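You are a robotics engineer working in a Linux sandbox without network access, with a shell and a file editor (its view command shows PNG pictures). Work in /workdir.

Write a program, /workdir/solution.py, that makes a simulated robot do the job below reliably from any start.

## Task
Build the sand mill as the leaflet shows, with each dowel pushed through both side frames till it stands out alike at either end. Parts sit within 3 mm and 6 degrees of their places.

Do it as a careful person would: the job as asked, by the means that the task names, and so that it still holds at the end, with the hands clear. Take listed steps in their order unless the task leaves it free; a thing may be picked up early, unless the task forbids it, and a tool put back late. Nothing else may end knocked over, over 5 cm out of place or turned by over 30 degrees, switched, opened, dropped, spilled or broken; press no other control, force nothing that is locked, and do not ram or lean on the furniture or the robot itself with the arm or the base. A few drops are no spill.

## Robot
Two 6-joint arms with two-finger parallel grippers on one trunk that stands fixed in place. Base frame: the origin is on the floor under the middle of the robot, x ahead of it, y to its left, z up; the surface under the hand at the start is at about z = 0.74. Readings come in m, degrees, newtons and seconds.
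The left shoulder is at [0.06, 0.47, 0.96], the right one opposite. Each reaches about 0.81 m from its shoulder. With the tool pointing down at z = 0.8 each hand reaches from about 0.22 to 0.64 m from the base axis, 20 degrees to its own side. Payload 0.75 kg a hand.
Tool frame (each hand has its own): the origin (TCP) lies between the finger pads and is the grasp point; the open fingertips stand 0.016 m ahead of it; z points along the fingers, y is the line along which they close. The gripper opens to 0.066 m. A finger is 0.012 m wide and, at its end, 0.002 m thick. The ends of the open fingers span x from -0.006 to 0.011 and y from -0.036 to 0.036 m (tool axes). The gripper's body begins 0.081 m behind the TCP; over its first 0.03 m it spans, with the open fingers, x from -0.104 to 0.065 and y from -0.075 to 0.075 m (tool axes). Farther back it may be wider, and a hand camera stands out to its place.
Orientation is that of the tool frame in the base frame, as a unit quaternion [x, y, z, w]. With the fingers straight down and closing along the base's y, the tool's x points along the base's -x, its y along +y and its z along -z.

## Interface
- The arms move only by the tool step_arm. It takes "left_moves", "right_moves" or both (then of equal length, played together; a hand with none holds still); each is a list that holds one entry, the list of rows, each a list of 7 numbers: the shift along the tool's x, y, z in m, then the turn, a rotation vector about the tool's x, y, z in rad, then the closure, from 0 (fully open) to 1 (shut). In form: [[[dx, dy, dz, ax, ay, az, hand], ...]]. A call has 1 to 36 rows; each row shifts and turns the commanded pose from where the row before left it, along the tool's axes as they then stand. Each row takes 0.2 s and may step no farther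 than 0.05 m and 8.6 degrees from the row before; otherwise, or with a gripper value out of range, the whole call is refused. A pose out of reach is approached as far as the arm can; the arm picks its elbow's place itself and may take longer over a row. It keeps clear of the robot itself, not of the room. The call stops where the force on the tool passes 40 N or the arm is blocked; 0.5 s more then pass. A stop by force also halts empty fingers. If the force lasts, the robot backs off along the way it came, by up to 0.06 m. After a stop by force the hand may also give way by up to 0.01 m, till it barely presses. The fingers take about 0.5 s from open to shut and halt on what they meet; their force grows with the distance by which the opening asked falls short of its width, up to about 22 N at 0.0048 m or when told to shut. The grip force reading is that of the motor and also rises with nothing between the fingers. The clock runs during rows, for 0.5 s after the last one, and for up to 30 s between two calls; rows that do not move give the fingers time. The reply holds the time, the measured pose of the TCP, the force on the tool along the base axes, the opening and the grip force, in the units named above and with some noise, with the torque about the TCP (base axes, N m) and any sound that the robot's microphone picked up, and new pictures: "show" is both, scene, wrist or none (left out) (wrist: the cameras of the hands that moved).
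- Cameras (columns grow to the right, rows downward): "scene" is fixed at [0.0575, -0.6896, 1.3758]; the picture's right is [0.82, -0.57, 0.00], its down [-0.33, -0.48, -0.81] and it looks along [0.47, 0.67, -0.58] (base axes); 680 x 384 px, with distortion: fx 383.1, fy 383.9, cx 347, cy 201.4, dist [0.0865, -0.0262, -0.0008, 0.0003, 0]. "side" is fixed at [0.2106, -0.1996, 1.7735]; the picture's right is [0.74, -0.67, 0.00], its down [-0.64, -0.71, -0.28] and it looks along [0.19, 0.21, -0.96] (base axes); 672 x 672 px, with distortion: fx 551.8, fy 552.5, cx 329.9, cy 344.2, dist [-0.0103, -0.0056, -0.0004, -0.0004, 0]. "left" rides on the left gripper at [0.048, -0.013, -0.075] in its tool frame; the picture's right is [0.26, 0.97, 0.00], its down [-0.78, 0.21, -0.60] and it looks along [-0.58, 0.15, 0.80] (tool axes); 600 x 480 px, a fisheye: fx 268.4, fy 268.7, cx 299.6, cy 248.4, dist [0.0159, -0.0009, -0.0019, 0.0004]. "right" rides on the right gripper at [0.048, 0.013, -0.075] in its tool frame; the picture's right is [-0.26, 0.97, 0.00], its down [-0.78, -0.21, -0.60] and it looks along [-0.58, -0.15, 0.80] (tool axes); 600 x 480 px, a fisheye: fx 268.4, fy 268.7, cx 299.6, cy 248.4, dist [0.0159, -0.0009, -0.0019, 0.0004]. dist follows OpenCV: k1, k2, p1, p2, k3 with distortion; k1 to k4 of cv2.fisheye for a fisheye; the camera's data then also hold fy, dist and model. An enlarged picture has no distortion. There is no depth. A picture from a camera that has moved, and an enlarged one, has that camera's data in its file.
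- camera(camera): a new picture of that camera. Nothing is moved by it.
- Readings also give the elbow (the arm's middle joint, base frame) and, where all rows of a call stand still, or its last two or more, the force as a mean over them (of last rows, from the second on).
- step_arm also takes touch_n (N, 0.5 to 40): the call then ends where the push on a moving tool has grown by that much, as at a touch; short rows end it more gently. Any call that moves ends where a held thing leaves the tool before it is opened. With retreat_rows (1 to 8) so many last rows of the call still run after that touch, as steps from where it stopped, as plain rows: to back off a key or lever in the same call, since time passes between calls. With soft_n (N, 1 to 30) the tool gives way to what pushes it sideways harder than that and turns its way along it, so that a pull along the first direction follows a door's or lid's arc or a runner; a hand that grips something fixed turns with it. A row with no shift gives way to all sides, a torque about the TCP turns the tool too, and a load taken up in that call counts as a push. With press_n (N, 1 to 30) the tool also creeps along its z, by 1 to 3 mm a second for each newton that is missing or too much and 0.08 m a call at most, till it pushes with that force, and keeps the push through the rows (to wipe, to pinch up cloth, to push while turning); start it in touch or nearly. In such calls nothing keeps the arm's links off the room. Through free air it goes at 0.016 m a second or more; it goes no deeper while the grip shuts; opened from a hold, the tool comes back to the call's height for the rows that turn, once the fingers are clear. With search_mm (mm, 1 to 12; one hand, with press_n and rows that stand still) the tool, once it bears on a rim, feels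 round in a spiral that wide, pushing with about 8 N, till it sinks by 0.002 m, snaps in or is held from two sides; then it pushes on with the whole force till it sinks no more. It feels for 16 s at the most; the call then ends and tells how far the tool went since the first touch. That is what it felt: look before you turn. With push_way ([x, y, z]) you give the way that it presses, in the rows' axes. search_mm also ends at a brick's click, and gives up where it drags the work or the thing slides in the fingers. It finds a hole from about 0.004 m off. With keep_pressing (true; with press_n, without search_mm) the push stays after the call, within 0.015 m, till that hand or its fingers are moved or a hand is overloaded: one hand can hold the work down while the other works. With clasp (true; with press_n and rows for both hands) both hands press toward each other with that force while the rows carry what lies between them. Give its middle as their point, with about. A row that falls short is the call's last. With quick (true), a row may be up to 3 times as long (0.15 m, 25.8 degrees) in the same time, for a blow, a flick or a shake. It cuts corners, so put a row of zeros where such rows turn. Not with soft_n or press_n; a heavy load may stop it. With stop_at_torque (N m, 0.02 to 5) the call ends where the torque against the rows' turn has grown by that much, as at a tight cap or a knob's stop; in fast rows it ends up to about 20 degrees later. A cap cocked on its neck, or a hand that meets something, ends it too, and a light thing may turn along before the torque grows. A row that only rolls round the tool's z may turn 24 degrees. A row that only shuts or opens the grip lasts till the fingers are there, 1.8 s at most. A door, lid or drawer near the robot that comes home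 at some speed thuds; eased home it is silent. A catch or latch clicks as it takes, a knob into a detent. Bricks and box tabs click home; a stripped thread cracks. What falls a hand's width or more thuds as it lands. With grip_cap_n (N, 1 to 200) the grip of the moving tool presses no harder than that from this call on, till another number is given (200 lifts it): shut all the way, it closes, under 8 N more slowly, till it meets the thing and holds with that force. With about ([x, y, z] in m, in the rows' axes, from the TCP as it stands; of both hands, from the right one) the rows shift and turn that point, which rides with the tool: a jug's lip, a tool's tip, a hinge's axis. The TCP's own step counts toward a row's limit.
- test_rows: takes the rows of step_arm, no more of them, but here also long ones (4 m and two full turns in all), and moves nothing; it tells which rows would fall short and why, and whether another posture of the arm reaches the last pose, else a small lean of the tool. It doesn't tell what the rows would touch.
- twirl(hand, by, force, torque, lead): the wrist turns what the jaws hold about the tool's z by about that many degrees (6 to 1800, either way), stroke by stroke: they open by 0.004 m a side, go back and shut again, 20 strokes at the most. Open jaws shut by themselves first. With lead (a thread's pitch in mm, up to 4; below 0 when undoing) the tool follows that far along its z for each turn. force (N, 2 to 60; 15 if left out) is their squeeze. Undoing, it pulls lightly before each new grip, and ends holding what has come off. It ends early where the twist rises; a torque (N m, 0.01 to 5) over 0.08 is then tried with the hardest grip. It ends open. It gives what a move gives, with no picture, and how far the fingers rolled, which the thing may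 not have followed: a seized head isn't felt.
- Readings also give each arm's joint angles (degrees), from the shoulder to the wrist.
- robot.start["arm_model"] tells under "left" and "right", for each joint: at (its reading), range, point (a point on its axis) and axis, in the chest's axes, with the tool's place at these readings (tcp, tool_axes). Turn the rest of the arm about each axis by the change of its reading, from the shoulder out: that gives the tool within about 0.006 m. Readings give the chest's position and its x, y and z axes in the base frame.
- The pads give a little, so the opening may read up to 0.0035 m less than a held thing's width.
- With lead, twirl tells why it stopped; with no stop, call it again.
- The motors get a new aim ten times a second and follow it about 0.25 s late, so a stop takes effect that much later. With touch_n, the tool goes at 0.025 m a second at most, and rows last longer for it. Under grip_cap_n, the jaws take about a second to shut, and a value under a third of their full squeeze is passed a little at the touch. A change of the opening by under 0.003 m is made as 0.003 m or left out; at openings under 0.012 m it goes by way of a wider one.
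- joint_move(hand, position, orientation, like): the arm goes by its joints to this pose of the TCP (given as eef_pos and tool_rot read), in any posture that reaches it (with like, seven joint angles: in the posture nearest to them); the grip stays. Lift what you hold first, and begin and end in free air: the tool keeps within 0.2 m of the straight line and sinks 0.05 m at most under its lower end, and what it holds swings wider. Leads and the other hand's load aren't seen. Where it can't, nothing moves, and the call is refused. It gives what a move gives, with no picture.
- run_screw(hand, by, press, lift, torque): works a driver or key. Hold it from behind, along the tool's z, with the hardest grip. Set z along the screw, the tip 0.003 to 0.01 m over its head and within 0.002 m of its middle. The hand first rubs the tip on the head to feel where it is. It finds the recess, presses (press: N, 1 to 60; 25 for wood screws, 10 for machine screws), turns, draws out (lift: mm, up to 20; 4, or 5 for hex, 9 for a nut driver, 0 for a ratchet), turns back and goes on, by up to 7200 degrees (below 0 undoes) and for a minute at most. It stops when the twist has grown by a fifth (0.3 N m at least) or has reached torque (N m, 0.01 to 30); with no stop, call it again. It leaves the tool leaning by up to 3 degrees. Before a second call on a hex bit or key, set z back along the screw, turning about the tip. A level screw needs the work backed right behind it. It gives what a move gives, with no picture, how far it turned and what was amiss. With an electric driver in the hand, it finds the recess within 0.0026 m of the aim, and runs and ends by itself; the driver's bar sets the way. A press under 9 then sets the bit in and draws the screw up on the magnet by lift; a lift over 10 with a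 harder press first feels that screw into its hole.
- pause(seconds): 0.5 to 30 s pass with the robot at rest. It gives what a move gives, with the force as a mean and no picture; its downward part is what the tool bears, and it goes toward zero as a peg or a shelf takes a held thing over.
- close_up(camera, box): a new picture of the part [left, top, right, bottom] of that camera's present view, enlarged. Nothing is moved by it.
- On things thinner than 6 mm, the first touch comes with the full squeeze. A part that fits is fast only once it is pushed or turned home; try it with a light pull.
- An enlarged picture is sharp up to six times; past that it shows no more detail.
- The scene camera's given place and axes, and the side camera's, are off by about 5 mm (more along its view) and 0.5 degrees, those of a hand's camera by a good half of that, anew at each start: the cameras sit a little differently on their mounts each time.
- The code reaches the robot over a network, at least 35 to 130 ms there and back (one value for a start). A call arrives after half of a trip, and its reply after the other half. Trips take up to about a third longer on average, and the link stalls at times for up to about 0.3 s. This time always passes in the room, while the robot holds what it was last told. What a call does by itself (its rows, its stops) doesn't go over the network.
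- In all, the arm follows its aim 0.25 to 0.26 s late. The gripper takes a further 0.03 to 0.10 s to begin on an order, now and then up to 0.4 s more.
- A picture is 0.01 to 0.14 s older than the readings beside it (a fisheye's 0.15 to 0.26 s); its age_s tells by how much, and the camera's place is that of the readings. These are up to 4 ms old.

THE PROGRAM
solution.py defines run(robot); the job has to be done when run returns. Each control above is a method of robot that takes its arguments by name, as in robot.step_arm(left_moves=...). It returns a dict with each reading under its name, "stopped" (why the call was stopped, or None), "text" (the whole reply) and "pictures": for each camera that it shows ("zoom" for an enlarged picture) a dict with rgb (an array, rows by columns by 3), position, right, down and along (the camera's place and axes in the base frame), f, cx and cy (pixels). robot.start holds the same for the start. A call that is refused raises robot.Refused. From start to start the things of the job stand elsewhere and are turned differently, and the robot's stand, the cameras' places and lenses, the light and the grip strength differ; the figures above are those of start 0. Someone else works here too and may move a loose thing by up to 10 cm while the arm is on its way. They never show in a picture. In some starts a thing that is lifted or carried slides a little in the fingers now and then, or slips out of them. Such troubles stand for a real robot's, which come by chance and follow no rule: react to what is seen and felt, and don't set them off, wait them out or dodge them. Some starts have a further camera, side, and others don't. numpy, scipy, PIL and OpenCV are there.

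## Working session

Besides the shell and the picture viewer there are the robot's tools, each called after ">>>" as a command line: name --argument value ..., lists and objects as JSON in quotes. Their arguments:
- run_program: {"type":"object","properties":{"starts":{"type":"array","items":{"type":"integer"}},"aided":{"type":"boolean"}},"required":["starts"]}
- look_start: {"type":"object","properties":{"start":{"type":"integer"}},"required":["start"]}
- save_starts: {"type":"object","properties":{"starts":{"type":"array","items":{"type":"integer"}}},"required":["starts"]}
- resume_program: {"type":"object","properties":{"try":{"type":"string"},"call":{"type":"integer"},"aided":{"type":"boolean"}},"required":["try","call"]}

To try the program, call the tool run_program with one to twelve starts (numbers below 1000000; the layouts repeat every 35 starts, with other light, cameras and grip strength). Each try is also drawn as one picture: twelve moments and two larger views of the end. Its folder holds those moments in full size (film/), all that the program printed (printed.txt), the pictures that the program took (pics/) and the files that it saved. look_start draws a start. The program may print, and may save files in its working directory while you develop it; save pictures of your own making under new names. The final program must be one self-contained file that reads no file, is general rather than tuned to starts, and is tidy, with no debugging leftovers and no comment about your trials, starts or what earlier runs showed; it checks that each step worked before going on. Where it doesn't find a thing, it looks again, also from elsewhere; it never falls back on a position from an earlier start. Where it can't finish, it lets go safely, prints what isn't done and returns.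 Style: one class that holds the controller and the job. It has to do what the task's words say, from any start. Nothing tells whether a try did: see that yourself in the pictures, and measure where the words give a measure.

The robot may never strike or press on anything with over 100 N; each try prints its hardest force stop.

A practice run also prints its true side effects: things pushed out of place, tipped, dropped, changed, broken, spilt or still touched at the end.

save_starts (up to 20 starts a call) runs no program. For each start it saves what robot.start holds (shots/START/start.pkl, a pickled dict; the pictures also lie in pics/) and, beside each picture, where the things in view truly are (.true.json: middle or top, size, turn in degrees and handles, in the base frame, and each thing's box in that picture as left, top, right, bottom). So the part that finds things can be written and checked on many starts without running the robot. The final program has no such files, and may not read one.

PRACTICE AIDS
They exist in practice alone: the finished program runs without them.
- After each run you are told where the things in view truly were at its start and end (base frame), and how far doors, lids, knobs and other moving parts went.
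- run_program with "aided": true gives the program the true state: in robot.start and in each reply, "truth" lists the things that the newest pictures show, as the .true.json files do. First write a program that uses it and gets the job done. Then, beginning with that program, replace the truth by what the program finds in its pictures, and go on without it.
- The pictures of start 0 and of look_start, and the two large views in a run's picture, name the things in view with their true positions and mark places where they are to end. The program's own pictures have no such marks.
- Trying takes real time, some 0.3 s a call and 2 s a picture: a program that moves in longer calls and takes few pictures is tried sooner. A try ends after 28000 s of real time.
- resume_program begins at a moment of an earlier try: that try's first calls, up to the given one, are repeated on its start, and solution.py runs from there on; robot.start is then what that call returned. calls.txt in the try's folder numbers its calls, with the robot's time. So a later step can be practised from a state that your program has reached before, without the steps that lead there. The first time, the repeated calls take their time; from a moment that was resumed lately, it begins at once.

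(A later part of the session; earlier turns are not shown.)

```bash
cd /workdir && cat src/a_head.py; cat tmp/exp.py; cat tmp/pre.py; cat dev/x_jam.py; cat dev/harness.py
```

```text
"""Builds the sand mill with two arms and their hand cameras.

Pictures are matched against models of the parts. One Kalman filter keeps the poses of all parts
together with the errors of both arms, so that each picture also calibrates the arm that took it.
"""
from contextlib import suppress
from functools import partial
from itertools import product

import cv2
import numpy as np
from scipy.sparse.csgraph import dijkstra
from scipy.spatial import ConvexHull
from scipy.spatial.transform import Rotation

cv2.setNumThreads(1)
MM = 1e-3
DEG = np.pi / 180
X, Y, Z = np.eye(3)
TABLE_TOP = 0.74


# ---------------------------------------------------------------- rigid motions
# Poses are 4 x 4 matrices; most of these functions also take stacks of them.

def spin(axis, angle):
    """The turn about axis 0, 1 or 2."""
    turn = np.zeros(np.shape(angle) + (3, 3))
    a, b = (axis + 1) % 3, (axis + 2) % 3
    turn[..., axis, axis] = 1
    turn[..., a, a] = turn[..., b, b] = np.cos(angle)
    turn[..., b, a] = np.sin(angle)
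    turn[..., a, b] = -turn[..., b, a]
    return turn


def pose(place=(0, 0, 0), turn=np.eye(3)):
    T = np.zeros(np.broadcast_shapes(np.shape(place)[:-1], turn.shape[:-2]) + (4, 4))
    T[..., :3, :3], T[..., :3, 3], T[..., 3, 3] = turn, place, 1
    return T


def shift(x=0, y=0, z=0):
    """A pure shift, given in millimetres."""
    return pose(np.stack(np.broadcast_arrays(x, y, z), -1) * MM)


def about(axis, degrees):
    return pose(turn=spin(axis, np.asarray(degrees) * DEG))


def inv(T):
    back = np.swapaxes(T[..., :3, :3], -1, -2)
    return pose(-(back @ T[..., :3, 3:])[..., 0], back)


def apply(T, points):
    moved = np.asarray(points) @ np.swapaxes(T[..., :3, :3], -1, -2)
    return moved + (T[..., :3, 3] if np.ndim(points) == 1 else T[..., None, :3, 3])


def exp(step):
    """The pose of a six-vector of shift and rotation vector."""
    return pose(step[..., :3], Rotation.from_rotvec(step[..., 3:]).as_matrix())


def log(T):
    return np.concatenate([T[..., :3, 3], Rotation.from_matrix(T[..., :3, :3]).as_rotvec()], -1)


def adjoint(T):
    """Maps a small motion given in T's own axes to the axes that T is given in."""
    A = np.zeros((6, 6))
    A[:3, :3] = A[3:, 3:] = T[:3, :3]
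    A[:3, 3:] = np.cross(T[:3, 3], T[:3, :3].T).T
    return A


def norm(v):
    return np.sqrt(np.einsum("...i,...i", v, v))


def unit(v):
    return v / np.maximum(norm(v), 1e-12)[..., None]


def nearest(turns, T):
    """The one of these turns that is most like the pose's."""
    return turns[np.einsum("kij,ij->k", turns[:, :3, :3], T[:3, :3]).argmax()]


def spread(mm, degrees):
    """A six-by-six covariance from deviations of place and turn (one value or three each)."""
    return np.diag(np.r_[np.broadcast_to(mm, 3) * MM, np.broadcast_to(degrees, 3) * DEG] ** 2)
CALL,SRC,BASE=620,'/workdir/runs/058_start83',(377.2,96,1.2)
exec(open('/workdir/tmp/pre.py').read())
o=m.holder
def rep(tag,ref):
    m.track(h);m.loosen(w,spread(1,(2,8,2)));m.look(o,w);m.look(h,w)
    G=goal();wy=G[:3,1];s=np.cross(wy,Z);s*=np.sign(s[0]);A=np.array([s,wy,Z]);D=m.place(d);W=m.place(w);ax=W[:3,1]*np.sign(W[:3,1]@wy)
    f=lambda v:'['+' '.join('%.1f'%x for x in v)+']'
    if not ref: ref.update(W=W,H=m.place(o),P=m.place(h))
    rot=lambda a,b:Rotation.from_matrix(a[:3,:3]@b[:3,:3].T).as_rotvec()@wy/DEG
    print(tag,'d',f(A@(D-G)[:3,3]/MM),f((A@D[:3,1])[::2]/DEG),'w',f(A@(W-G)[:3,3]/MM),f((A@ax)[::2]/DEG),'rot w %.1f p %.1f'%(rot(W,ref['W']),rot(m.place(h),ref['P'])),'H',f(A@(m.place(o)-ref['H'])[:3,3]/MM),'l',f([m.lean(n) for n in m.frames[::-1]]),'b',f(mmdeg(m.place('base'))[[0,1,5]]),'open %.1f %.1f'%(m.opening[h],m.opening[o]))
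def part(a0,a1,y0,y1,lead,n=4):
    G=m.course(goal(),SLOPE_IN);along=(inv(G)@m.place(h)@inv(lead))[1,3]/MM
    m.surplus={h:np.array([1.,0,.7]),o:np.zeros(3)}
    m.play(h,G@shift(y=along+np.linspace(y0,y1,n))@about(1,np.linspace(a0,a1,n+1)[1:])@lead,G[:3,1])
m.stand_firm(o,m.centre(o,goal,SLOPE_IN));lead=m.leading(h,goal());ref={};rep('start',ref)
for k in range(8):
    a=0
    for b in(12,-12,0):
        part(a,b,2,3,lead,4 if abs(b-a)<13 else 7);a=b;rep(f'{k} {b:3d}',ref)
h=OTHER[m.holder];d,w=m.held(h),m.held(m.holder)
SPY.n=CALL
hole=('low axle','high axle')[WHEELS.index(w)]
def target(): return m.across_frames(*HOLES[hole])
roll=nearest(symmetries('dowel',5),inv(target())@m.place(d))
goal=lambda: target()@roll
m.fitted={k:(goal if k==d else (lambda k=k:m.place(k))) for k in m.fitted if k!=w}
m.lens={k:m.robot.camera(camera=k)['pictures'][k] for k in HANDS};m.resting=dict(m.q);m.firm={};m.surplus={};m.adrift=set()
S=pickle.load(open(SRC+'/servo.pkl','rb'))
for k in HANDS: m.aim[k]=aims_for(m.q[k],0)
m.adrift={*HANDS}
B=m.place('base');m.local['base']=pose(np.r_[BASE[0]*MM,BASE[1]*MM,B[2,3]],spin(2,(BASE[2]-np.degrees(np.arctan2(B[1,0],B[0,0])))*DEG)@B[:3,:3])
for f in m.frames: m.local[f]=m.local[f]@exp(m.lean(f)*LEANING)
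m.jostled(1.5,1);m.loosen(w,m.slip(w,1,2));m.look(m.holder,*m.mill(),w);m.track(h);m.track(h)
fed(m,h,0,0,m.to_go(d))
exec(open('/workdir/dev/harness.py').read())
def dump():
    for n,v in(('matches',MATCHES),('pics',PICS),('servo',SERVO)): pickle.dump(v,open(n+'.pkl','wb'))
def report(m,tag,look=True):
    h=OTHER[m.holder];d,w=m.held(h),m.held(m.holder);goal=m.fitted[d]
    if look:
        m.track(h);m.loosen(w,m.slip(w,.5,2));m.look(m.holder,w)
    G=goal();D=inv(G)@m.place(d);W=inv(G)@m.place(w);ax=W[:3,1]*np.sign(W[1,1])
    Gb=pose(G[:3,3],m.place('base')[:3,:3]*np.sign(G[:3,1]@m.place('base')[:3,1])*[1,1,0]+m.place('base')[:3,:3]*[0,0,1])
    D=inv(Gb)@m.place(d);W=inv(Gb)@m.place(w);ax=W[:3,1]*np.sign(W[1,1]);H=inv(Gb)@m.place(h);K=inv(Gb)@m.place(m.holder)
    print(tag,'dowel',np.round(D[:3,3]/MM,1),'dir',np.round(D[[0,2],1]/DEG,1),'wheel',np.round(W[:3,3]/MM,1),np.round(ax[[0,2]]/DEG,1),'in %.1f'%((D[1,3]-W[1,3])/MM+68),'hand y %.1f'%(H[1,3]/MM),'lean',np.round([m.lean(f) for f in m.frames],1),'base',mmdeg(m.place('base'))[[0,1,5]],'F',np.round(np.array(m.reply[h+'_ft_force'])@Gb[:3,:3],1),np.round(np.array(m.reply[m.holder+'_ft_force'])@Gb[:3,:3],1))
def run(robot):
    m,tag=begin(robot)
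    try:
        exec(open('/workdir/tmp/exp.py').read(),globals()|{'m':m})
    except Exception as e:
        print('FAILED',repr(e),traceback.format_exc()[-600:])
    dump()
import pickle, os, sys, time, json, traceback
sys.path[:0]=['/workdir','/workdir/dev']
exec(open('/workdir/dev/truth.py').read())
np.set_printoptions(precision=2,suppress=True,linewidth=200)
def mmdeg(T): return np.round(log(T)/np.r_[[MM]*3,[DEG]*3],1)
class Spy:
    def __init__(s,r): s.r=r;s.start=r.start;s.Refused=r.Refused;s.n=0;s.pic=0;s.t=0;s.truth=[]
    known=[];over=False
    def dog(s,truth):
        for x in truth:
            same=[y for y in s.known if y['name']==x['name']];d=[np.abs(np.subtract(x['centre'],y['centre'])).max() for y in same]
            if x['name'] in('leaflet',) or x['centre'][2]>0.95 or (d and min(d)<0.0025): continue
            if WATCH and d and min(d)<0.02: s.known.remove(same[int(np.argmin(d))]);say('  MOVED',x['name'],same[int(np.argmin(d))]['centre'],'->',x['centre'],x.get('tilt'))
            s.known.append(x)
    def __getattr__(s,k):
        f=getattr(s.r,k)
        def g(**a):
            if s.t>LIMIT and not s.over: s.over=True;raise Failure('dev time limit')
            s.n+=1;out=f(**a);s.t=out.get('t',s.t)
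            if out.get('pictures'): s.pic+=1;s.truth=out.get('truth',[])
            if k=='step_arm' and WATCH: s.dog(s.r.camera(camera='scene').get('truth') or [])
            else: s.dog(out.get('truth') or [])
            if k in('step_arm','joint_move'):
                extra=[l for l in out['text'].split('\n') if not l.startswith(('t:','left_','right_','chest','truth','left joints','right joints')) and l.strip()]
                if extra or out['stopped']: say('  TEXT',out['stopped'],' | '.join(extra)[:300])
            return out
        return g
LIMIT=3200
WATCH=os.path.exists('/workdir/tmp/watch')
LOG=open('log.txt','w');SPY=None;MATCHES=[]
def say(*a):
    print(f'[{SPY.n} {SPY.t:.0f}s]',*a,file=LOG,flush=True)
def wrap(name,after=None):
    f=getattr(SandMill,name)
    def g(self,*a,**k):
        say(name,*[x for x in a if isinstance(x,(str,int,np.integer,list))and len(str(x))<60]);t=time.process_time()
        out=f(self,*a,**k)
        if after: after(self,out,*a,**k)
        return out
    setattr(SandMill,name,g)
def state(self,out,hand,*a,**k):
    say('   ->',hand,'tcp',self.place(hand)[:3,3]/MM,'open %.1f'%self.opening[hand],'F',self.reply[hand+'_ft_force'],'grip',self.reply[hand+'_finger_force'])
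for _n in('go','watch','pick','check_hold','let_go','hand_over','fetch','line_up','push_home','nudge','brace','settle','examine','move','seat','axle','pin','put_aside','survey','find','review','recover','withdraw','clear_site','place_base','finish','resume','pull_out','take_up','gauge','survey_anew','check_seat','lay_down','empty_hands','step_aside'): wrap(_n)
for _n in('grip','press'): wrap(_n,state)
_trim=SandMill.trim
def trim(self,hand,T,*a,**k):
    d=mmdeg(inv(T)@self.place(hand));_trim(self,hand,T,*a,**k);say('  trim',hand,d,'->',mmdeg(inv(T)@self.place(hand)))
SandMill.trim=trim
_match=SandMill.match
def match(self,picture,name):
    cam=picture['hand']+' camera';guess=inv(self.place(cam))@self.place(name);doubt=self.doubt(name,cam)+MODEL_ERROR
    screens=self.screens(picture['hand'],self.place(cam),but=[name])
    jolt=self.jolt(name);out=_match(self,picture,name);f=self.last_fit
    MATCHES.append(dict(pic=picture['number'],name=name,kind=self.kind[name],guess=guess,doubt=doubt,jolt=jolt,out=out,pose=f and f['pose'],
        screens=[(next(k for k,v in FORMS.items() if v['solids'] is s),T,m) for s,T,m in screens]))
    say(f"  m{len(MATCHES)-1} p{picture['number']} {picture['hand'][0]}{'' if picture.get('model')=='fisheye' else 'z'} {name}: {out}",*([f"{'WIDE' if f.get('jolted') else ''} sh {f['share']:.2f}/{f['weakest']:.2f} n {f['count']} sur {f.get('surprise',0):.0f}",mmdeg(inv(guess)@f['pose'])] if f else []))
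    return out
SandMill.match=match
PICS={}
_develop=SandMill.develop
def develop(self,hand,picture):
    out=_develop(self,hand,picture);out['number']=SPY.pic
    PICS[SPY.pic]={k:v for k,v in picture.items() if k!='rgb'}|{'table':self.table_tone[hand],'hand':hand,'eye':self.place(hand+' camera')}
    return out
SandMill.develop=develop
FORMS=dict(SHAPES,f1=FINGERS[1],f2=FINGERS[-1],pl=PALMS['left'],pr=PALMS['right'],link=LINK)
SERVO=[]
_send=SandMill.send
def send(self,aims,**k):
    before=dict(self.q);_send(self,aims,**k)
    for h,p in aims.items(): SERVO.append(dict(n=SPY.n,hand=h,q0=before[h],q1=self.q[h],aims=backward(p),load=self.held(h),by=[f.name for f in traceback.extract_stack() if f.name in('trim','line','go','press','set_opening','send','play')][0]))
SandMill.send=send
def save(m,tag):
    pickle.dump(({k:v for k,v in m.__dict__.items() if k not in('robot','last_fit','fitted','lens','reply')}|{'fitted':list(m.fitted)},SPY.n,tag),open(f'state_{tag}.pkl','wb'));say('SAVED',tag)
def start_number(): return int(os.getcwd().split('start')[-1].split('_')[0])
def begin(robot):
    global SPY
    SPY=Spy(robot);SPY.dog(robot.start.get('truth') or [])
    if robot.start['t']>0:
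        d,SPY.n,tag=pickle.load(open(open('/workdir/tmp/resume.txt').read().strip(),'rb'))
        m=SandMill.__new__(SandMill);m.__dict__.update(d);m.robot=SPY;m.take(robot.start)
        return m,tag
    return SandMill(SPY),None
def steps(m,tag,todo):
    names=[n for n,_ in todo]
    try:
        for n,f in todo[names.index(tag)+1 if tag else 0:]:
            f();save(m,n)
    except Exception as e:
        print('FAILED',repr(e));say(traceback.format_exc())
    pickle.dump(MATCHES,open('matches.pkl','wb'));pickle.dump(SERVO,open('servo.pkl','wb'))
def truth_init(m):
    import tools_layout
    d=os.getcwd();os.chdir('/workdir');P=true_parts(tools_layout.things(int(d.split('start')[-1].split('_')[0])%35));os.chdir(d);n={}
    for kind,T in P:
        n[kind]=n.get(kind,0)+1
        m.add(kind+(f' {n[kind]}' if kind in('frame','dowel','red') else ''),None,T,spread((1,1,.3),(.3,.3,1)),kind)

def status(m):
    B=inv(m.place('base'));out=[]
    for n,k in m.kind.items():
        if m.carried_by(m.parent[n],'base'):
            T=B@m.place(n);out.append(f"{n} {np.round(T[:3,3]/MM,1)}"+(f" lean {-np.degrees(T[1,2]):.1f}" if k=='frame' else ''))
    say('STATUS',*out)
    if 'truth' not in m.robot.start: return
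    t=m.robot.camera(camera='scene').get('truth') or [];b=[x for x in t if x['name']=='mill base']
    if b:
        Bt=inv(pose(b[0]['centre'])@about(2,b[0]['yaw'])@shift(z=9))
        say('TRUTH',*[f"{x['name'][-5:]} {np.round(apply(Bt,x['centre'])/MM)}"+(f" t{x['tilt']}" if 'frame' in x['name'] else '') for x in t if x is not b[0] and 'tray' not in x['name'] and np.abs(apply(Bt,x['centre'])[:2]).max()<.08])

def fed(m,hand,stalls,lags,left):
    name,wheel=m.held(hand),m.held(OTHER[hand]);G=m.fitted[name]();w=G[:3,1];s=np.cross(w,Z);s*=np.sign(s[0]);A=np.array([s,w,Z]);D=m.place(name)
    f=lambda v:'['+' '.join('%.1f'%x for x in v)+']'
    near=sorted(m.frames,key=lambda n:m.place(n)[:3,3]@w);sg=np.sign(w@m.place('base')[:3,1])
    say('   FED',stalls,lags,'left %.1f'%left,'d',f(A@(D-G)[:3,3]/MM),f((A@D[:3,1])[::2]/DEG),'w',wheel and f(A@(m.place(wheel)-G)[:3,3]/MM),'l',f([m.lean(n)*sg for n in near]),'b',f(mmdeg(m.place('base'))[[0,1,5]]),'s',*[f(m.surplus[h]) for h in (hand,OTHER[hand]) if h in m.surplus])
```

```bash
cd /workdir && cat runs/060_start83/printed.txt | cut -c1-220; grep -n "hub\|HUB\|bore" src/b_shapes.py src/d_holds.py | head -20; sed -n 1,100p src/d_holds.py
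```

```text
start d [-0.4 -72.7 0.6] [0.6 -0.6] w [0.6 -0.7 1.3] [-0.1 -0.8] rot w 0.0 p 0.0 H [0.0 0.0 0.0] l [0.0 0.0] b [377.3 95.1 1.1] open 8.8 39.3
0  12 d [0.3 -72.7 1.2] [0.3 -0.5] w [0.2 -1.0 1.3] [0.1 -0.8] rot w 0.2 p 11.5 H [0.6 0.6 0.1] l [0.5 0.7] b [378.1 95.0 1.2] open 8.8 39.3
0 -12 d [0.5 -72.4 1.3] [-0.1 -0.7] w [0.9 -1.1 1.9] [-0.1 -1.0] rot w 0.3 p -12.1 H [1.1 1.4 0.5] l [1.2 1.1] b [378.0 95.1 1.2] open 8.8 39.3
0   0 d [0.8 -71.9 1.5] [0.1 -0.4] w [1.4 -0.7 1.7] [0.3 -0.8] rot w -0.1 p -0.8 H [1.7 2.0 0.3] l [1.8 1.2] b [378.2 94.7 1.5] open 8.8 39.3
1  12 d [1.0 -71.3 1.1] [-0.1 0.0] w [1.8 -0.5 1.7] [0.4 -0.8] rot w -0.1 p 11.5 H [2.3 2.3 0.4] l [2.1 1.1] b [378.3 94.7 1.5] open 8.8 39.3
1 -12 d [0.7 -70.7 0.9] [-0.6 -0.5] w [2.4 -0.2 2.3] [0.3 -0.9] rot w 0.2 p -12.2 H [2.9 2.2 1.0] l [2.2 0.7] b [378.3 94.6 1.5] open 8.8 39.3
1   0 d [0.6 -70.2 0.7] [0.1 0.4] w [2.6 0.5 2.2] [-0.3 -0.8] rot w -0.1 p -0.1 H [3.2 2.2 1.0] l [2.1 0.3] b [378.5 94.4 1.6] open 8.8 39.3
2  12 d [0.1 -69.9 0.3] [-0.0 -0.1] w [2.5 0.4 2.1] [-0.2 -0.9] rot w -0.3 p 11.2 H [3.3 1.9 1.0] l [2.0 0.1] b [378.7 94.5 1.7] open 8.8 39.3
2 -12 d [0.7 -69.7 0.4] [-0.5 -0.4] w [2.4 0.4 2.2] [-0.0 -0.8] rot w -0.5 p -12.4 H [3.6 2.1 1.0] l [2.2 0.3] b [379.2 94.4 1.9] open 8.8 39.3
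2   0 d [0.6 -69.7 0.4] [0.0 -0.5] w [1.8 0.4 2.0] [0.3 -0.9] rot w -0.3 p -0.5 H [3.4 1.7 0.9] l [2.1 0.3] b [379.4 94.2 2.2] open 8.8 39.3
3  12 d [0.7 -68.8 0.6] [-0.3 -0.8] w [2.3 0.4 3.2] [0.3 -0.8] rot w -0.4 p 11.6 H [3.5 1.2 1.5] l [1.8 0.2] b [379.4 94.1 2.3] open 8.8 39.3
3 -12 d [0.9 -69.0 0.3] [-0.6 -0.8] w [2.6 0.5 3.7] [0.0 -0.8] rot w -0.2 p -12.1 H [4.3 1.4 2.4] l [2.2 0.2] b [379.6 94.0 2.2] open 8.8 39.3
3   0 d [0.6 -68.9 0.6] [-0.1 -0.8] w [2.7 0.5 3.8] [-0.1 -0.9] rot w 0.0 p -0.4 H [4.6 1.4 2.6] l [2.1 0.2] b [379.7 94.0 2.3] open 8.8 39.3
4  12 d [0.5 -68.8 0.6] [-0.3 -0.6] w [3.1 0.5 3.6] [-0.0 -1.0] rot w -0.3 p 11.4 H [5.1 1.7 2.5] l [2.3 0.4] b [379.7 93.9 2.4] open 8.8 39.3
4 -12 d [0.4 -68.3 0.5] [-0.1 -1.1] w [3.0 0.4 4.3] [-0.1 -1.1] rot w -0.1 p -11.7 H [5.8 1.2 3.0] l [2.3 0.2] b [380.6 93.8 2.5] open 8.8 39.3
4   0 d [0.3 -68.4 0.4] [0.3 -0.7] w [2.5 0.5 4.1] [0.2 -1.0] rot w -0.0 p -0.4 H [5.7 1.0 2.9] l [2.3 0.3] b [381.0 93.7 2.9] open 8.8 39.3
5  12 d [0.2 -68.3 0.9] [-0.2 -0.8] w [2.6 0.5 3.7] [0.2 -1.2] rot w -0.2 p 11.9 H [6.0 1.2 2.6] l [2.3 0.3] b [381.2 93.7 2.9] open 8.8 39.3
5 -12 d [0.9 -68.1 0.3] [-0.7 0.0] w [2.5 0.4 3.5] [0.1 -1.2] rot w -0.1 p -11.9 H [6.1 1.4 2.6] l [2.3 0.4] b [381.2 93.9 3.0] open 8.8 39.3
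5   0 d [1.6 -68.7 1.1] [-0.6 -1.5] w [2.6 -0.1 4.0] [0.3 -1.1] rot w -0.1 p 0.1 H [5.5 1.0 2.7] l [2.3 0.4] b [380.7 93.9 3.0] open 8.8 39.3
6  12 d [1.0 -68.0 0.8] [-0.6 -1.1] w [2.8 0.1 4.0] [0.5 -1.2] rot w -0.1 p 11.7 H [5.6 0.8 2.6] l [2.3 0.4] b [380.7 93.6 2.9] open 8.8 39.3
6 -12 d [0.9 -68.3 0.1] [-0.8 0.4] w [2.4 0.1 3.4] [0.2 -1.3] rot w -0.0 p -11.8 H [5.6 0.8 2.4] l [1.8 0.3] b [380.9 93.8 2.8] open 8.8 39.3
6   0 d [0.8 -67.7 0.6] [-0.4 -0.3] w [2.3 0.3 3.8] [0.3 -1.3] rot w -0.0 p -0.3 H [5.2 0.6 2.3] l [1.7 0.3] b [380.9 93.7 2.9] open 8.8 39.3
7  12 d [0.5 -67.7 0.5] [-0.3 -0.6] w [2.7 0.3 4.3] [0.5 -1.3] rot w -0.2 p 11.9 H [5.5 0.5 2.4] l [1.7 0.4] b [381.1 93.7 3.0] open 8.8 39.3
7 -12 d [0.8 -68.1 0.6] [-0.3 -0.2] w [2.7 0.4 4.0] [-0.1 -1.5] rot w -0.1 p -12.0 H [5.9 0.5 2.4] l [1.8 0.3] b [381.2 93.5 3.1] open 8.8 39.3
7   0 d [1.0 -67.6 0.3] [-0.3 -0.3] w [2.9 0.5 4.3] [0.0 -1.4] rot w -0.0 p -0.3 H [6.2 0.4 2.3] l [1.8 0.4] b [381.4 93.4 3.2] open 8.8 39.3
src/b_shapes.py:181:    """Eight paddles on a hub. The clear discs beside them hardly show in a picture."""
src/b_shapes.py:182:    rows, hub = [], turned((10, -20), (10, 20), sides=8)
src/b_shapes.py:183:    solids = [hub]
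src/b_shapes.py:193:    wheel = turned_shape(profile, (1, 2, 3, 4), colour, solids, UPRIGHT, rows, [hub, turned((28, -19), (28, 19))])
src/d_holds.py:79:# A wheel waits for its dowel so many millimetres off the middle, its hub close behind the nearer frame.
src/d_holds.py:80:HUB_REACH = 1.5


# ---------------------------------------------------------------- ways to hold the parts

SLACK = 14


def pinches(points, closing, way, width, bite, tilts, cost=0.0, rolls=(0, 180)):
    """Holds that close along an axis on one of these points. The fingers come along the given way, or
    tilted about that axis, and their tips reach past the point by the bite."""
    axes = pose(turn=np.column_stack([np.cross(closing, way), closing, way]))
    pad = np.array([3.5, 0, 16 - bite])
    return [(shift(*point) @ axes @ about(1, tilt) @ about(2, roll) @ shift(*-pad), width, pad * MM, cost)
            for point in points for tilt in tilts for roll in rolls]


def hold_set(kind, holds, axis=None, flip=None):
    """Keeps the holds in which the hand is clear of the part. A round part has an axis; flip is an axis
    about which half a turn leaves the part as it was."""
    own = boxes_of([(SHAPES[kind], np.eye(4))])
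    kept = []
    for hold in holds:
        balls = hand_balls("left", min(hold[1] + SLACK, FULL_OPENING))
        if (box_gaps(apply(hold[0], balls[:, :3]), own) - balls[:, 3]).min() > 1.5 * MM:
            kept.append(hold)
    return dict(zip(("tool", "width", "pad", "cost"), map(np.array, zip(*kept))), axis=axis, flip=flip)


def symmetries(kind, step=10):
    holds = HOLDS[kind]
    turns = np.eye(4)[None] if holds["axis"] is None else about(holds["axis"], np.arange(0, 360, step))
    return turns if holds["flip"] is None else np.concatenate([turns, turns @ about(holds["flip"], 180)])


def wheel_holds(kind):
    return hold_set(kind, pinches([(0, 0, 22)], Y, -Z, 38, 6, [0], rolls=[0])
                    + pinches([(0, -16, 0)], X, Y, 56, 8, (0, 20, 40), 1), axis=1, flip=2)


def cup_holds(kind, height, bite):
    return hold_set(kind, pinches([(0, 0, height)], X, -Z, 54, bite, range(0, 181, 15)), axis=2)


# The dowel's first hold is the one that it is pushed in with: at its very end, the camera facing its tip.
HOLDS = {
    "base": hold_set("base", pinches([(0, 37.8, -5)], Y, -Z, 36.4, 4, range(-45, 46, 15))
                     + pinches([(-25, 37.8, -5), (25, 37.8, -5)], Y, -Z, 36.4, 4, range(-45, 46, 15), 1.5)
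                     + pinches([(78.3, 0, -5)], X, -Z, 47.4, 4, range(-45, 46, 15), 1.5), flip=2),
    "tray": hold_set("tray", pinches([(0, 0, 21.5)], Y, -Z, 38, 4.5, range(-60, 61, 15))
                     + pinches([(-32, 0, 21), (32, 0, 21)], Y, -Z, 38, 5, range(-60, 61, 30), 1)
                     + pinches([(52.7, 0, 23)], X, -Z, 2.6, 5, range(-45, 46, 15), 2)
                     + pinches([(-32, 0, 8), (32, 0, 8)], Y, Z, 38, 5, (-30, 0, 30), 1)
                     + pinches([(-32, 16, 13.5), (32, 16, 13.5)], Z, -Y, 27, 5, (-30, 0, 30), 1), flip=2),
    "frame": hold_set("frame", pinches([(-10, 0, 90)], Y, -Z, 6, 8, range(-30, 46, 15))
                      + pinches([(-42, 0, 92), (10, 0, 52)], Y, -Z, 6, 8, range(-30, 46, 15), 1)
                      + pinches([(-74, 0, 120), (74, 0, 120), (-74, 0, 60), (74, 0, 60)], Y, -Z, 6, 8, range(-90, 91, 45), 2)
                      + [hold for way in (Y, -Y) for hold in pinches([(5, 0, 51.5)], Z, way, 31, 1.5, (-20, 0, 20), 5)
                         + pinches([(74, 0, 90)], X, way, 32, 1.5, (-20, 0, 20), 6)]),
    "deck": hold_set("deck", pinches([(0, 0, 3)], Y, -Z, 54, 6, range(-45, 46, 15))
                     + pinches([(-25, 0, 3), (25, 0, 3)], Y, -Z, 54, 6, range(-45, 46, 15), 1)
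                     + pinches([(-14, 22, 3), (-14, -22, 3)], Y, -Z, 10.5, 4, (-20, 0, 20), 2)
                     + [hold for way in (Z, -Z) for hold in
                        pinches([(-28, 0, 3), (0, 0, 3), (28, 0, 3)], Y, way, 54, 1.5, (0,), 4)]),
    "dowel": hold_set("dowel", pinches([(0, -40.5, 0)], X, -Z, 10, 6.5, [57], rolls=[0])
                      + pinches([(0, 12, 0)], X, -Z, 10, 5, range(-30, 31, 15), 0.3)
                      + pinches([(0, 40, 0)], X, -Z, 10, 5, range(-30, 31, 15), 0.6)
                      + pinches([(0, 25, 0)], X, -Z, 10, 3, range(-30, 31, 15), 1), axis=1, flip=2),
    "yellow": wheel_holds("yellow"), "red": wheel_holds("red"),
    "hopper": cup_holds("hopper", 36, 6), "sieve": cup_holds("sieve", 14, 4)}
# The poses of the tool whose shut fingertips touch the middle of a dowel's end.
FINGERTIPS = shift(y=-48) @ pose(turn=HOLDS["dowel"]["tool"][0, :3, :3]) @ about(1, [0, -20, -10, 10]) @ shift(-8, 0, -16)
# Above the deck, there is room to grip a dowel till it is so many millimetres short of its place.
SHORT = 5
PUSHING = shift(y=-SHORT) @ HOLDS["dowel"]["tool"][0]
# A dowel is twisted to and fro by so many degrees as it is pushed; by less where there is no room.
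SWINGS = (12, 9, 6)
# Through a wheel a dowel is led downhill by so many degrees, on its way in and on its way out.
SLOPE_IN, SLOPE_OUT = 0.7, -1.2
# A wheel waits for its dowel so many millimetres off the middle, its hub close behind the nearer frame.
HUB_REACH = 1.5
# How a frame moves as it leans by one degree in its slots.
LEANING = adjoint(shift(z=-6)) @ np.r_[0, 0, 0, X * DEG]


def straddles(xs, middle, height, opening):
    """Braces from above with open fingers: the tool's pose on the base, for a push along its y; the opening; a cost."""
    return [(shift(x, middle, height) @ about(1, tilt) @ about(0, 180) @ about(2, roll) @ shift(-3.5, 0, -16), opening, 0)
            for x in xs for tilt in range(-30, 31, 15) for roll in (0, 180)]


def props():
    """Braces with shut fingertips against the posts of the far frame."""
    tools = pointing(*np.array(np.meshgrid((-130, -110, -90, -70, -50), (60, 80), (0, 90, 180, 270))).reshape(3, -1))
    foremost = apply(tools, block(-5.5, 5.5, -2, 2, 0, 0))[..., 1].min(1)
    return [(shift(x, 28 - y, 116) @ tool @ shift(-3.5, 0, -16), 0, 2) for x in (-74, 74) for tool, y in zip(tools, foremost)]


# Bare frames are held by two tabs, each with one finger; once the deck joins them, one touch holds both.
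BRACES = {decked: [np.array(column) for column in zip(*braces)] for decked, braces in (
    (False, straddles((-74, 74), 6, 157, 45.6)), (True, straddles((-35, 0, 35), -5.3, 139, FULL_OPENING) + props()))}
```

```bash
cd /workdir && sed -n 1,222p src/b_shapes.py
```

```text
# ---------------------------------------------------------------- shapes of the parts
# Drawn in millimetres. A shape has samples of its edges (place, direction, and for each of the
# two faces that meet there its normal, width and material), cones for outlines that depend on
# the view, and convex solids for hiding and for clearance.

TABLE, TEAL, WOOD, BROWN, BLUE, YELLOW, RED, ORANGE, GREEN, WHITE, BEECH, END_GRAIN = range(12)
UPRIGHT = about(0, 90)


def edge_rows(points, along, face_a, face_b):
    columns = [points, along]
    for normal, width, material in (face_a, face_b):
        columns += [normal, [width], [material]]
    return np.hstack([np.broadcast_to(c, (len(points), np.shape(c)[-1])) for c in columns])


def straight_edge(a, b, face_a, face_b, gap=3.0):
    a, b = np.array(a, float), np.array(b, float)
    count = max(1, round(np.linalg.norm(b - a) / gap))
    share = (np.arange(count)[:, None] + 1) / (count + 1)
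    return edge_rows(a + share * (b - a), unit(b - a), face_a, face_b)


def round_edge(centre, radius, face_a, face_b, count=24):
    """A circle about z; each face's normal is given as (outward, upward)."""
    angle = (np.arange(count) + 0.5) * 2 * np.pi / count
    out = np.c_[np.cos(angle), np.sin(angle), 0 * angle]
    faces = [(unit(out * n[0] + Z * n[1]), w, m) for n, w, m in (face_a, face_b)]
    return edge_rows(centre + radius * out, np.cross(Z, out), *faces)


def cut_edges(path, levels, depth, face, side, width=10, gap=3.0):
    """Edges of a flat part along a path that has the material on its left; levels: (z, facing)."""
    rows = []
    for a, b in zip(path, path[1:]):
        out = unit(np.array([b[1] - a[1], a[0] - b[0], 0.0]))
        for z, facing in levels:
            rows.append(straight_edge((*a, z), (*b, z), (Z * facing, width, face), (out, depth, side), gap))
    return rows


def outline(x0, x1, y0, y1, radius=0):
    if not radius:
        return [(x0, y0), (x1, y0), (x1, y1), (x0, y1), (x0, y0)]
    corners = [(x1 - radius, y0 + radius), (x1 - radius, y1 - radius),
               (x0 + radius, y1 - radius), (x0 + radius, y0 + radius)]
    path = [(x + radius * np.cos(a), y + radius * np.sin(a))
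            for k, (x, y) in enumerate(corners) for a in (90 * k + np.arange(-90, 1, 30)) * DEG]
    return path + path[:1]


def window(x0, x1, y0, y1):
    return outline(x0, x1, y0, y1)[::-1]


def block(x0, x1, y0, y1, z0, z1):
    return np.array([(x, y, z) for x in (x0, x1) for y in (y0, y1) for z in (z0, z1)], float)


def turned(*profile, sides=12):
    return np.array([(r * np.cos(a), r * np.sin(a), z)
                     for r, z in profile for a in np.arange(sides) * 2 * np.pi / sides])


def solid(corners):
    """A convex body in metres, as its corners, its planes and a ball around it."""
    planes = np.unique(ConvexHull(corners).equations.round(7), axis=0)
    middle = (corners.min(0) + corners.max(0)) / 2
    return {"corners": corners, "planes": planes, "middle": middle,
            "radius": np.linalg.norm(corners - middle, axis=1).max()}


def shape(rows, solids, cones=(), stand=np.eye(4), bulk=None, rounded=False):
    """Bulk is what others have to keep clear of: one box or cylinder around each of these bodies."""
    edges = np.vstack(rows) if rows else np.zeros((0, 16))
    for first in (0, 3, 6, 11):
        edges[:, first:first + 3] = edges[:, first:first + 3] @ stand[:3, :3].T
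    edges[:, [0, 1, 2, 9, 14]] *= MM
    middles, sizes, points = [], [], []
    for corners in bulk or solids:
        middle, half = (corners.max(0) + corners.min(0)) / 2, np.ptp(corners, axis=0) / 2
        grid = np.stack(np.meshgrid(*[np.linspace(-1, 1, 2 + int(h / 11)) for h in half]), -1).reshape(-1, 3)
        grid = grid[np.abs(grid).max(1) == 1]
        if rounded:
            grid[:, :2] = unit(grid[:, :2]) * np.abs(grid[:, :2]).max(1, keepdims=True)
        middles.append(middle)
        sizes.append([*half, half[0] * rounded])
        points.append(middle + grid * half)
    return {"edges": edges, "cones": cones, "turned": rounded, "stand": stand,
            "solids": [solid(apply(stand, s) * MM) for s in solids],
            "boxes": stand @ pose(np.array(middles) * MM), "sizes": np.array(sizes) * MM,
            "points": apply(stand, np.vstack(points) * MM)}


def base_shape():
    rim = outline(-102, 102, -56, 56, 10)
    rows = cut_edges(rim, [(0, 1)], 18, TEAL, BROWN, gap=5) + cut_edges(rim, [(-18, -1)], 18, WOOD, BROWN, gap=10)
    rows += cut_edges(window(-54.6, 54.6, -19.6, 19.6), [(0, 1)], 12, TEAL, BROWN, gap=4)
    for x in (-74, 74):
        for y in (-25, 25):
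            rows += cut_edges(window(x - 12.15, x + 12.15, y - 3.15, y + 3.15), [(0, 1)], 6, TEAL, BROWN)
    walls = [(-100, 100, 19.6, 55), (-100, 100, -55, -19.6), (54.6, 101, -50, 50), (-101, -54.6, -50, 50)]
    return shape(rows, [block(*w, -18, 0) for w in walls] + [block(-55, 55, -20, 20, -18, -12)])


def tray_shape():
    rim = outline(-54, 54, -19, 19)
    rows = cut_edges(rim, [(26.5, 1)], 26, WHITE, WHITE, width=2.5) + cut_edges(rim, [(1, -1)], 26, WHITE, WHITE, gap=6)
    rows += cut_edges(window(-51.4, 51.4, -16.4, 16.4), [(26.5, 1)], 24, WHITE, WHITE, width=2.5, gap=5)
    rows += [straight_edge((x, y, 0), (x, y, 27), (X * np.sign(x), 30, WHITE), (Y * np.sign(y), 30, WHITE))
             for x, y in rim[:4]]
    walls = [(-54, 54, 16.5, 19), (-54, 54, -19, -16.5), (51.5, 54, -19, 19), (-54, -51.5, -19, 19)]
    return shape(rows, [block(*w, 0, 27) for w in walls] + [block(-54, 54, -19, 19, 0, 2.5)])


def frame_shape():
    paths = [[(-86, 161), (-86, 140), (-90, 140), (-90, 0), (-86, 0), (-86, -6)],
             [(-62, -6), (-62, 0), (62, 0), (62, -6)],
             [(86, -6), (86, 0), (90, 0), (90, 140), (86, 140), (86, 161)],
             [(62, 161), (62, 140), (58, 140), (58, 66), (-2, 66), (-2, 106), (-58, 106),
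              (-58, 140), (-62, 140), (-62, 161)],
             window(-58, 58, 16, 36), window(-58, -14, 48, 76)]
    rows = [r for path in paths for r in cut_edges(path, [(3, 1), (-3, -1)], 6, WOOD, BROWN, gap=4)]
    solids = [block(-58, 58, 0, 16, -3, 3), block(-58, 58, 36, 48, -3, 3), block(-14, 58, 48, 66, -3, 3),
              block(-14, -2, 66, 76, -3, 3), block(-58, -2, 76, 106, -3, 3)]
    for x, height in HOLES.values():
        rows += [round_edge((x, height, 3 * s), 5.15, ((0, s), 6, WOOD), ((-1, 0), 6, BROWN), 16) for s in (1, -1)]
    for x in (-74, 74):
        solids += [block(x - 16, x + 16, 0, 140, -3, 3),
                   np.vstack([block(x - 12, x + 12, -6, 161, -3, 3), block(x - 9, x + 9, -11, 167, -1, 1)])]
        for end, up in ((167.2, 1), (-11.5, -1)):
            rows += [straight_edge((x - 9, end, s), (x + 9, end, s), (unit(Z * 3 * s + Y * up), 6, WOOD),
                                   (Y * up, 2, WOOD)) for s in (1, -1)]
    return shape(rows, solids, stand=UPRIGHT)


def deck_shape():
    pad = outline(54, 94, -36, 36, 5)
    half = [(54, -27)] + pad[12:16] + pad[:12] + [(54, 27), (-54, 27)]
    rows = []
    for s in (1, -1):
        path = [(s * x, s * y) for x, y in half]
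        rows += cut_edges(path, [(6, 1)], 6, BLUE, BROWN, gap=4) + cut_edges(path, [(0, -1)], 6, WOOD, BROWN, gap=8)
        for y in (-25, 25):
            rows += cut_edges(window(74 * s - 12.2, 74 * s + 12.2, y - 3.2, y + 3.2), [(6, 1)], 6, BLUE, BROWN, 7)
    rows.append(round_edge((-14, 0, 6), 17.2, ((0, 1), 9, BLUE), ((-1, 0), 6, BROWN), 32))
    pieces = [(-55, 55, 17, 27), (-55, 55, -27, -17), (-55, -29, -17, 17), (1, 55, -17, 17), (55, 93, -35, 35), (-93, -55, -35, 35)]
    return shape(rows, [block(*piece, 0, 6) for piece in pieces])


def turned_shape(profile, rims, material, solids, stand=np.eye(4), rows=(), bulk=None):
    """A part turned about z. The profile (radius, height) runs up its outside and down its inside."""
    materials = np.broadcast_to(material, len(profile) - 1)
    faces = [((z1 - z0, r0 - r1), np.hypot(r1 - r0, z1 - z0) + 8 * (r0 != r1 and z0 != z1), m)
             for (r0, z0), (r1, z1), m in zip(profile, profile[1:], materials)]
    rows = list(rows) + [round_edge((0, 0, profile[k][1]), profile[k][0], faces[k - 1], faces[k],
                                    max(20, int(1.6 * profile[k][0]))) for k in rims]
    cones = [(*a, *b, m) for a, b, m in zip(profile, profile[1:], materials) if b[1] > a[1] + 2]
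    return shape(rows, solids, cones, stand, bulk, rounded=True)


def dowel_shape():
    profile = [(0, -48), (3.4, -48), (5, -45.4), (5, 45.4), (3.4, 48), (0, 48)]
    materials = [END_GRAIN, END_GRAIN, BEECH, END_GRAIN, END_GRAIN]
    return turned_shape(profile, (1, 2, 3, 4), materials, [turned(*profile[1:5], sides=8)], UPRIGHT)


def hopper_shape():
    profile = [(0, 0), (16, 0), (17, 2), (17, 12), (20, 12), (27, 28), (27, 44), (24, 44), (24, 28)]
    return turned_shape(profile, (1, 6, 7), ORANGE, [turned(*profile[1:4]), turned(*profile[4:7], sides=16)])


def sieve_shape():
    profile = [(0, 0), (22.1, 0), (23.7, 2.5), (23.7, 7), (27, 7), (27, 21), (24, 21), (24, 9)]
    return turned_shape(profile, (1, 4, 5, 6), GREEN, [turned(*profile[1:4]), turned(*profile[4:6], sides=16)])


def wheel_shape(colour):
    """Eight paddles on a hub. The clear discs beside them hardly show in a picture."""
    rows, hub = [], turned((10, -20), (10, 20), sides=8)
    solids = [hub]
    for k in range(8):
        out, across = spin(2, 45 * k * DEG)[:, :2].T
        for s in (1, -1):
            flank, tip = (across * s, 15, colour), (out, 2, colour)
            inner, outer = 13 * out + 1.1 * s * across, 27.7 * out + 1.1 * s * across
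            rows.append(straight_edge(outer - 17 * Z, outer + 17 * Z, flank, tip, 4))
            rows += [straight_edge(inner + 17 * e * Z, outer + 17 * e * Z, flank, (e * Z, 2, colour), 4) for e in (1, -1)]
        solids.append(block(0, 27.7, -1.1, 1.1, -17, 17) @ spin(2, 45 * k * DEG).T)
    profile = [(5.5, -18), (7, -20), (10, -20), (10, 20), (7, 20), (5.5, 18)]
    wheel = turned_shape(profile, (1, 2, 3, 4), colour, solids, UPRIGHT, rows, [hub, turned((28, -19), (28, 19))])
    return dict(wheel, pane=np.array([17, 2, 28]) * MM)


def board_shape(length, width, thick, radius, height):
    rim = outline(-length / 2, length / 2, -width / 2, width / 2, radius)
    rows = cut_edges(rim, [(thick, 1), (0, -1)], thick, WOOD, BROWN, gap=6)
    return shape(rows, [block(1 - length / 2, length / 2 - 1, 1 - width / 2, width / 2 - 1, 0, thick)],
                 bulk=[block(-length / 2, length / 2, -width / 2, width / 2, 0, height)])


def rest_shape():
    """The dowels' rest: a board between two notched rails."""
    rails = [(-90, 90, 25, 31), (-90, 90, -31, -25)]
    return shape([], [block(-88, 88, -25, 25, 0, 4)] + [block(*rail, 0, 9) for rail in rails],
                 bulk=[block(-88, 88, -25, 25, 0, 4)] + [block(*rail, 0, 16) for rail in rails])


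def leaflet_shape():
    rows = cut_edges(outline(0, 350, -206.5, 206.5), [(0, 1)], 1, WHITE, WHITE, width=20, gap=12)
    return shape(rows, [block(0, 350, -206, 206, -30, 0)], stand=about(1, -43))


WHEELS = ("yellow", "red")
HOLES = {"low axle": (24, 54), "high axle": (-26, 94), "low pin": (74, 151.8), "high pin": (-74, 151.8)}
SHAPES = {"base": base_shape(), "tray": tray_shape(), "frame": frame_shape(), "deck": deck_shape(),
          "dowel": dowel_shape(), "hopper": hopper_shape(), "sieve": sieve_shape(),
          "yellow": wheel_shape(YELLOW), "red": wheel_shape(RED), "rack": board_shape(196, 96, 18, 8, 18),
          "cradle": board_shape(160, 60, 4, 5, 10), "rest": rest_shape(), "leaflet": leaflet_shape(),
          "prop": shape([], [block(-60, 60, -25, 25, 0, 11)])}
```

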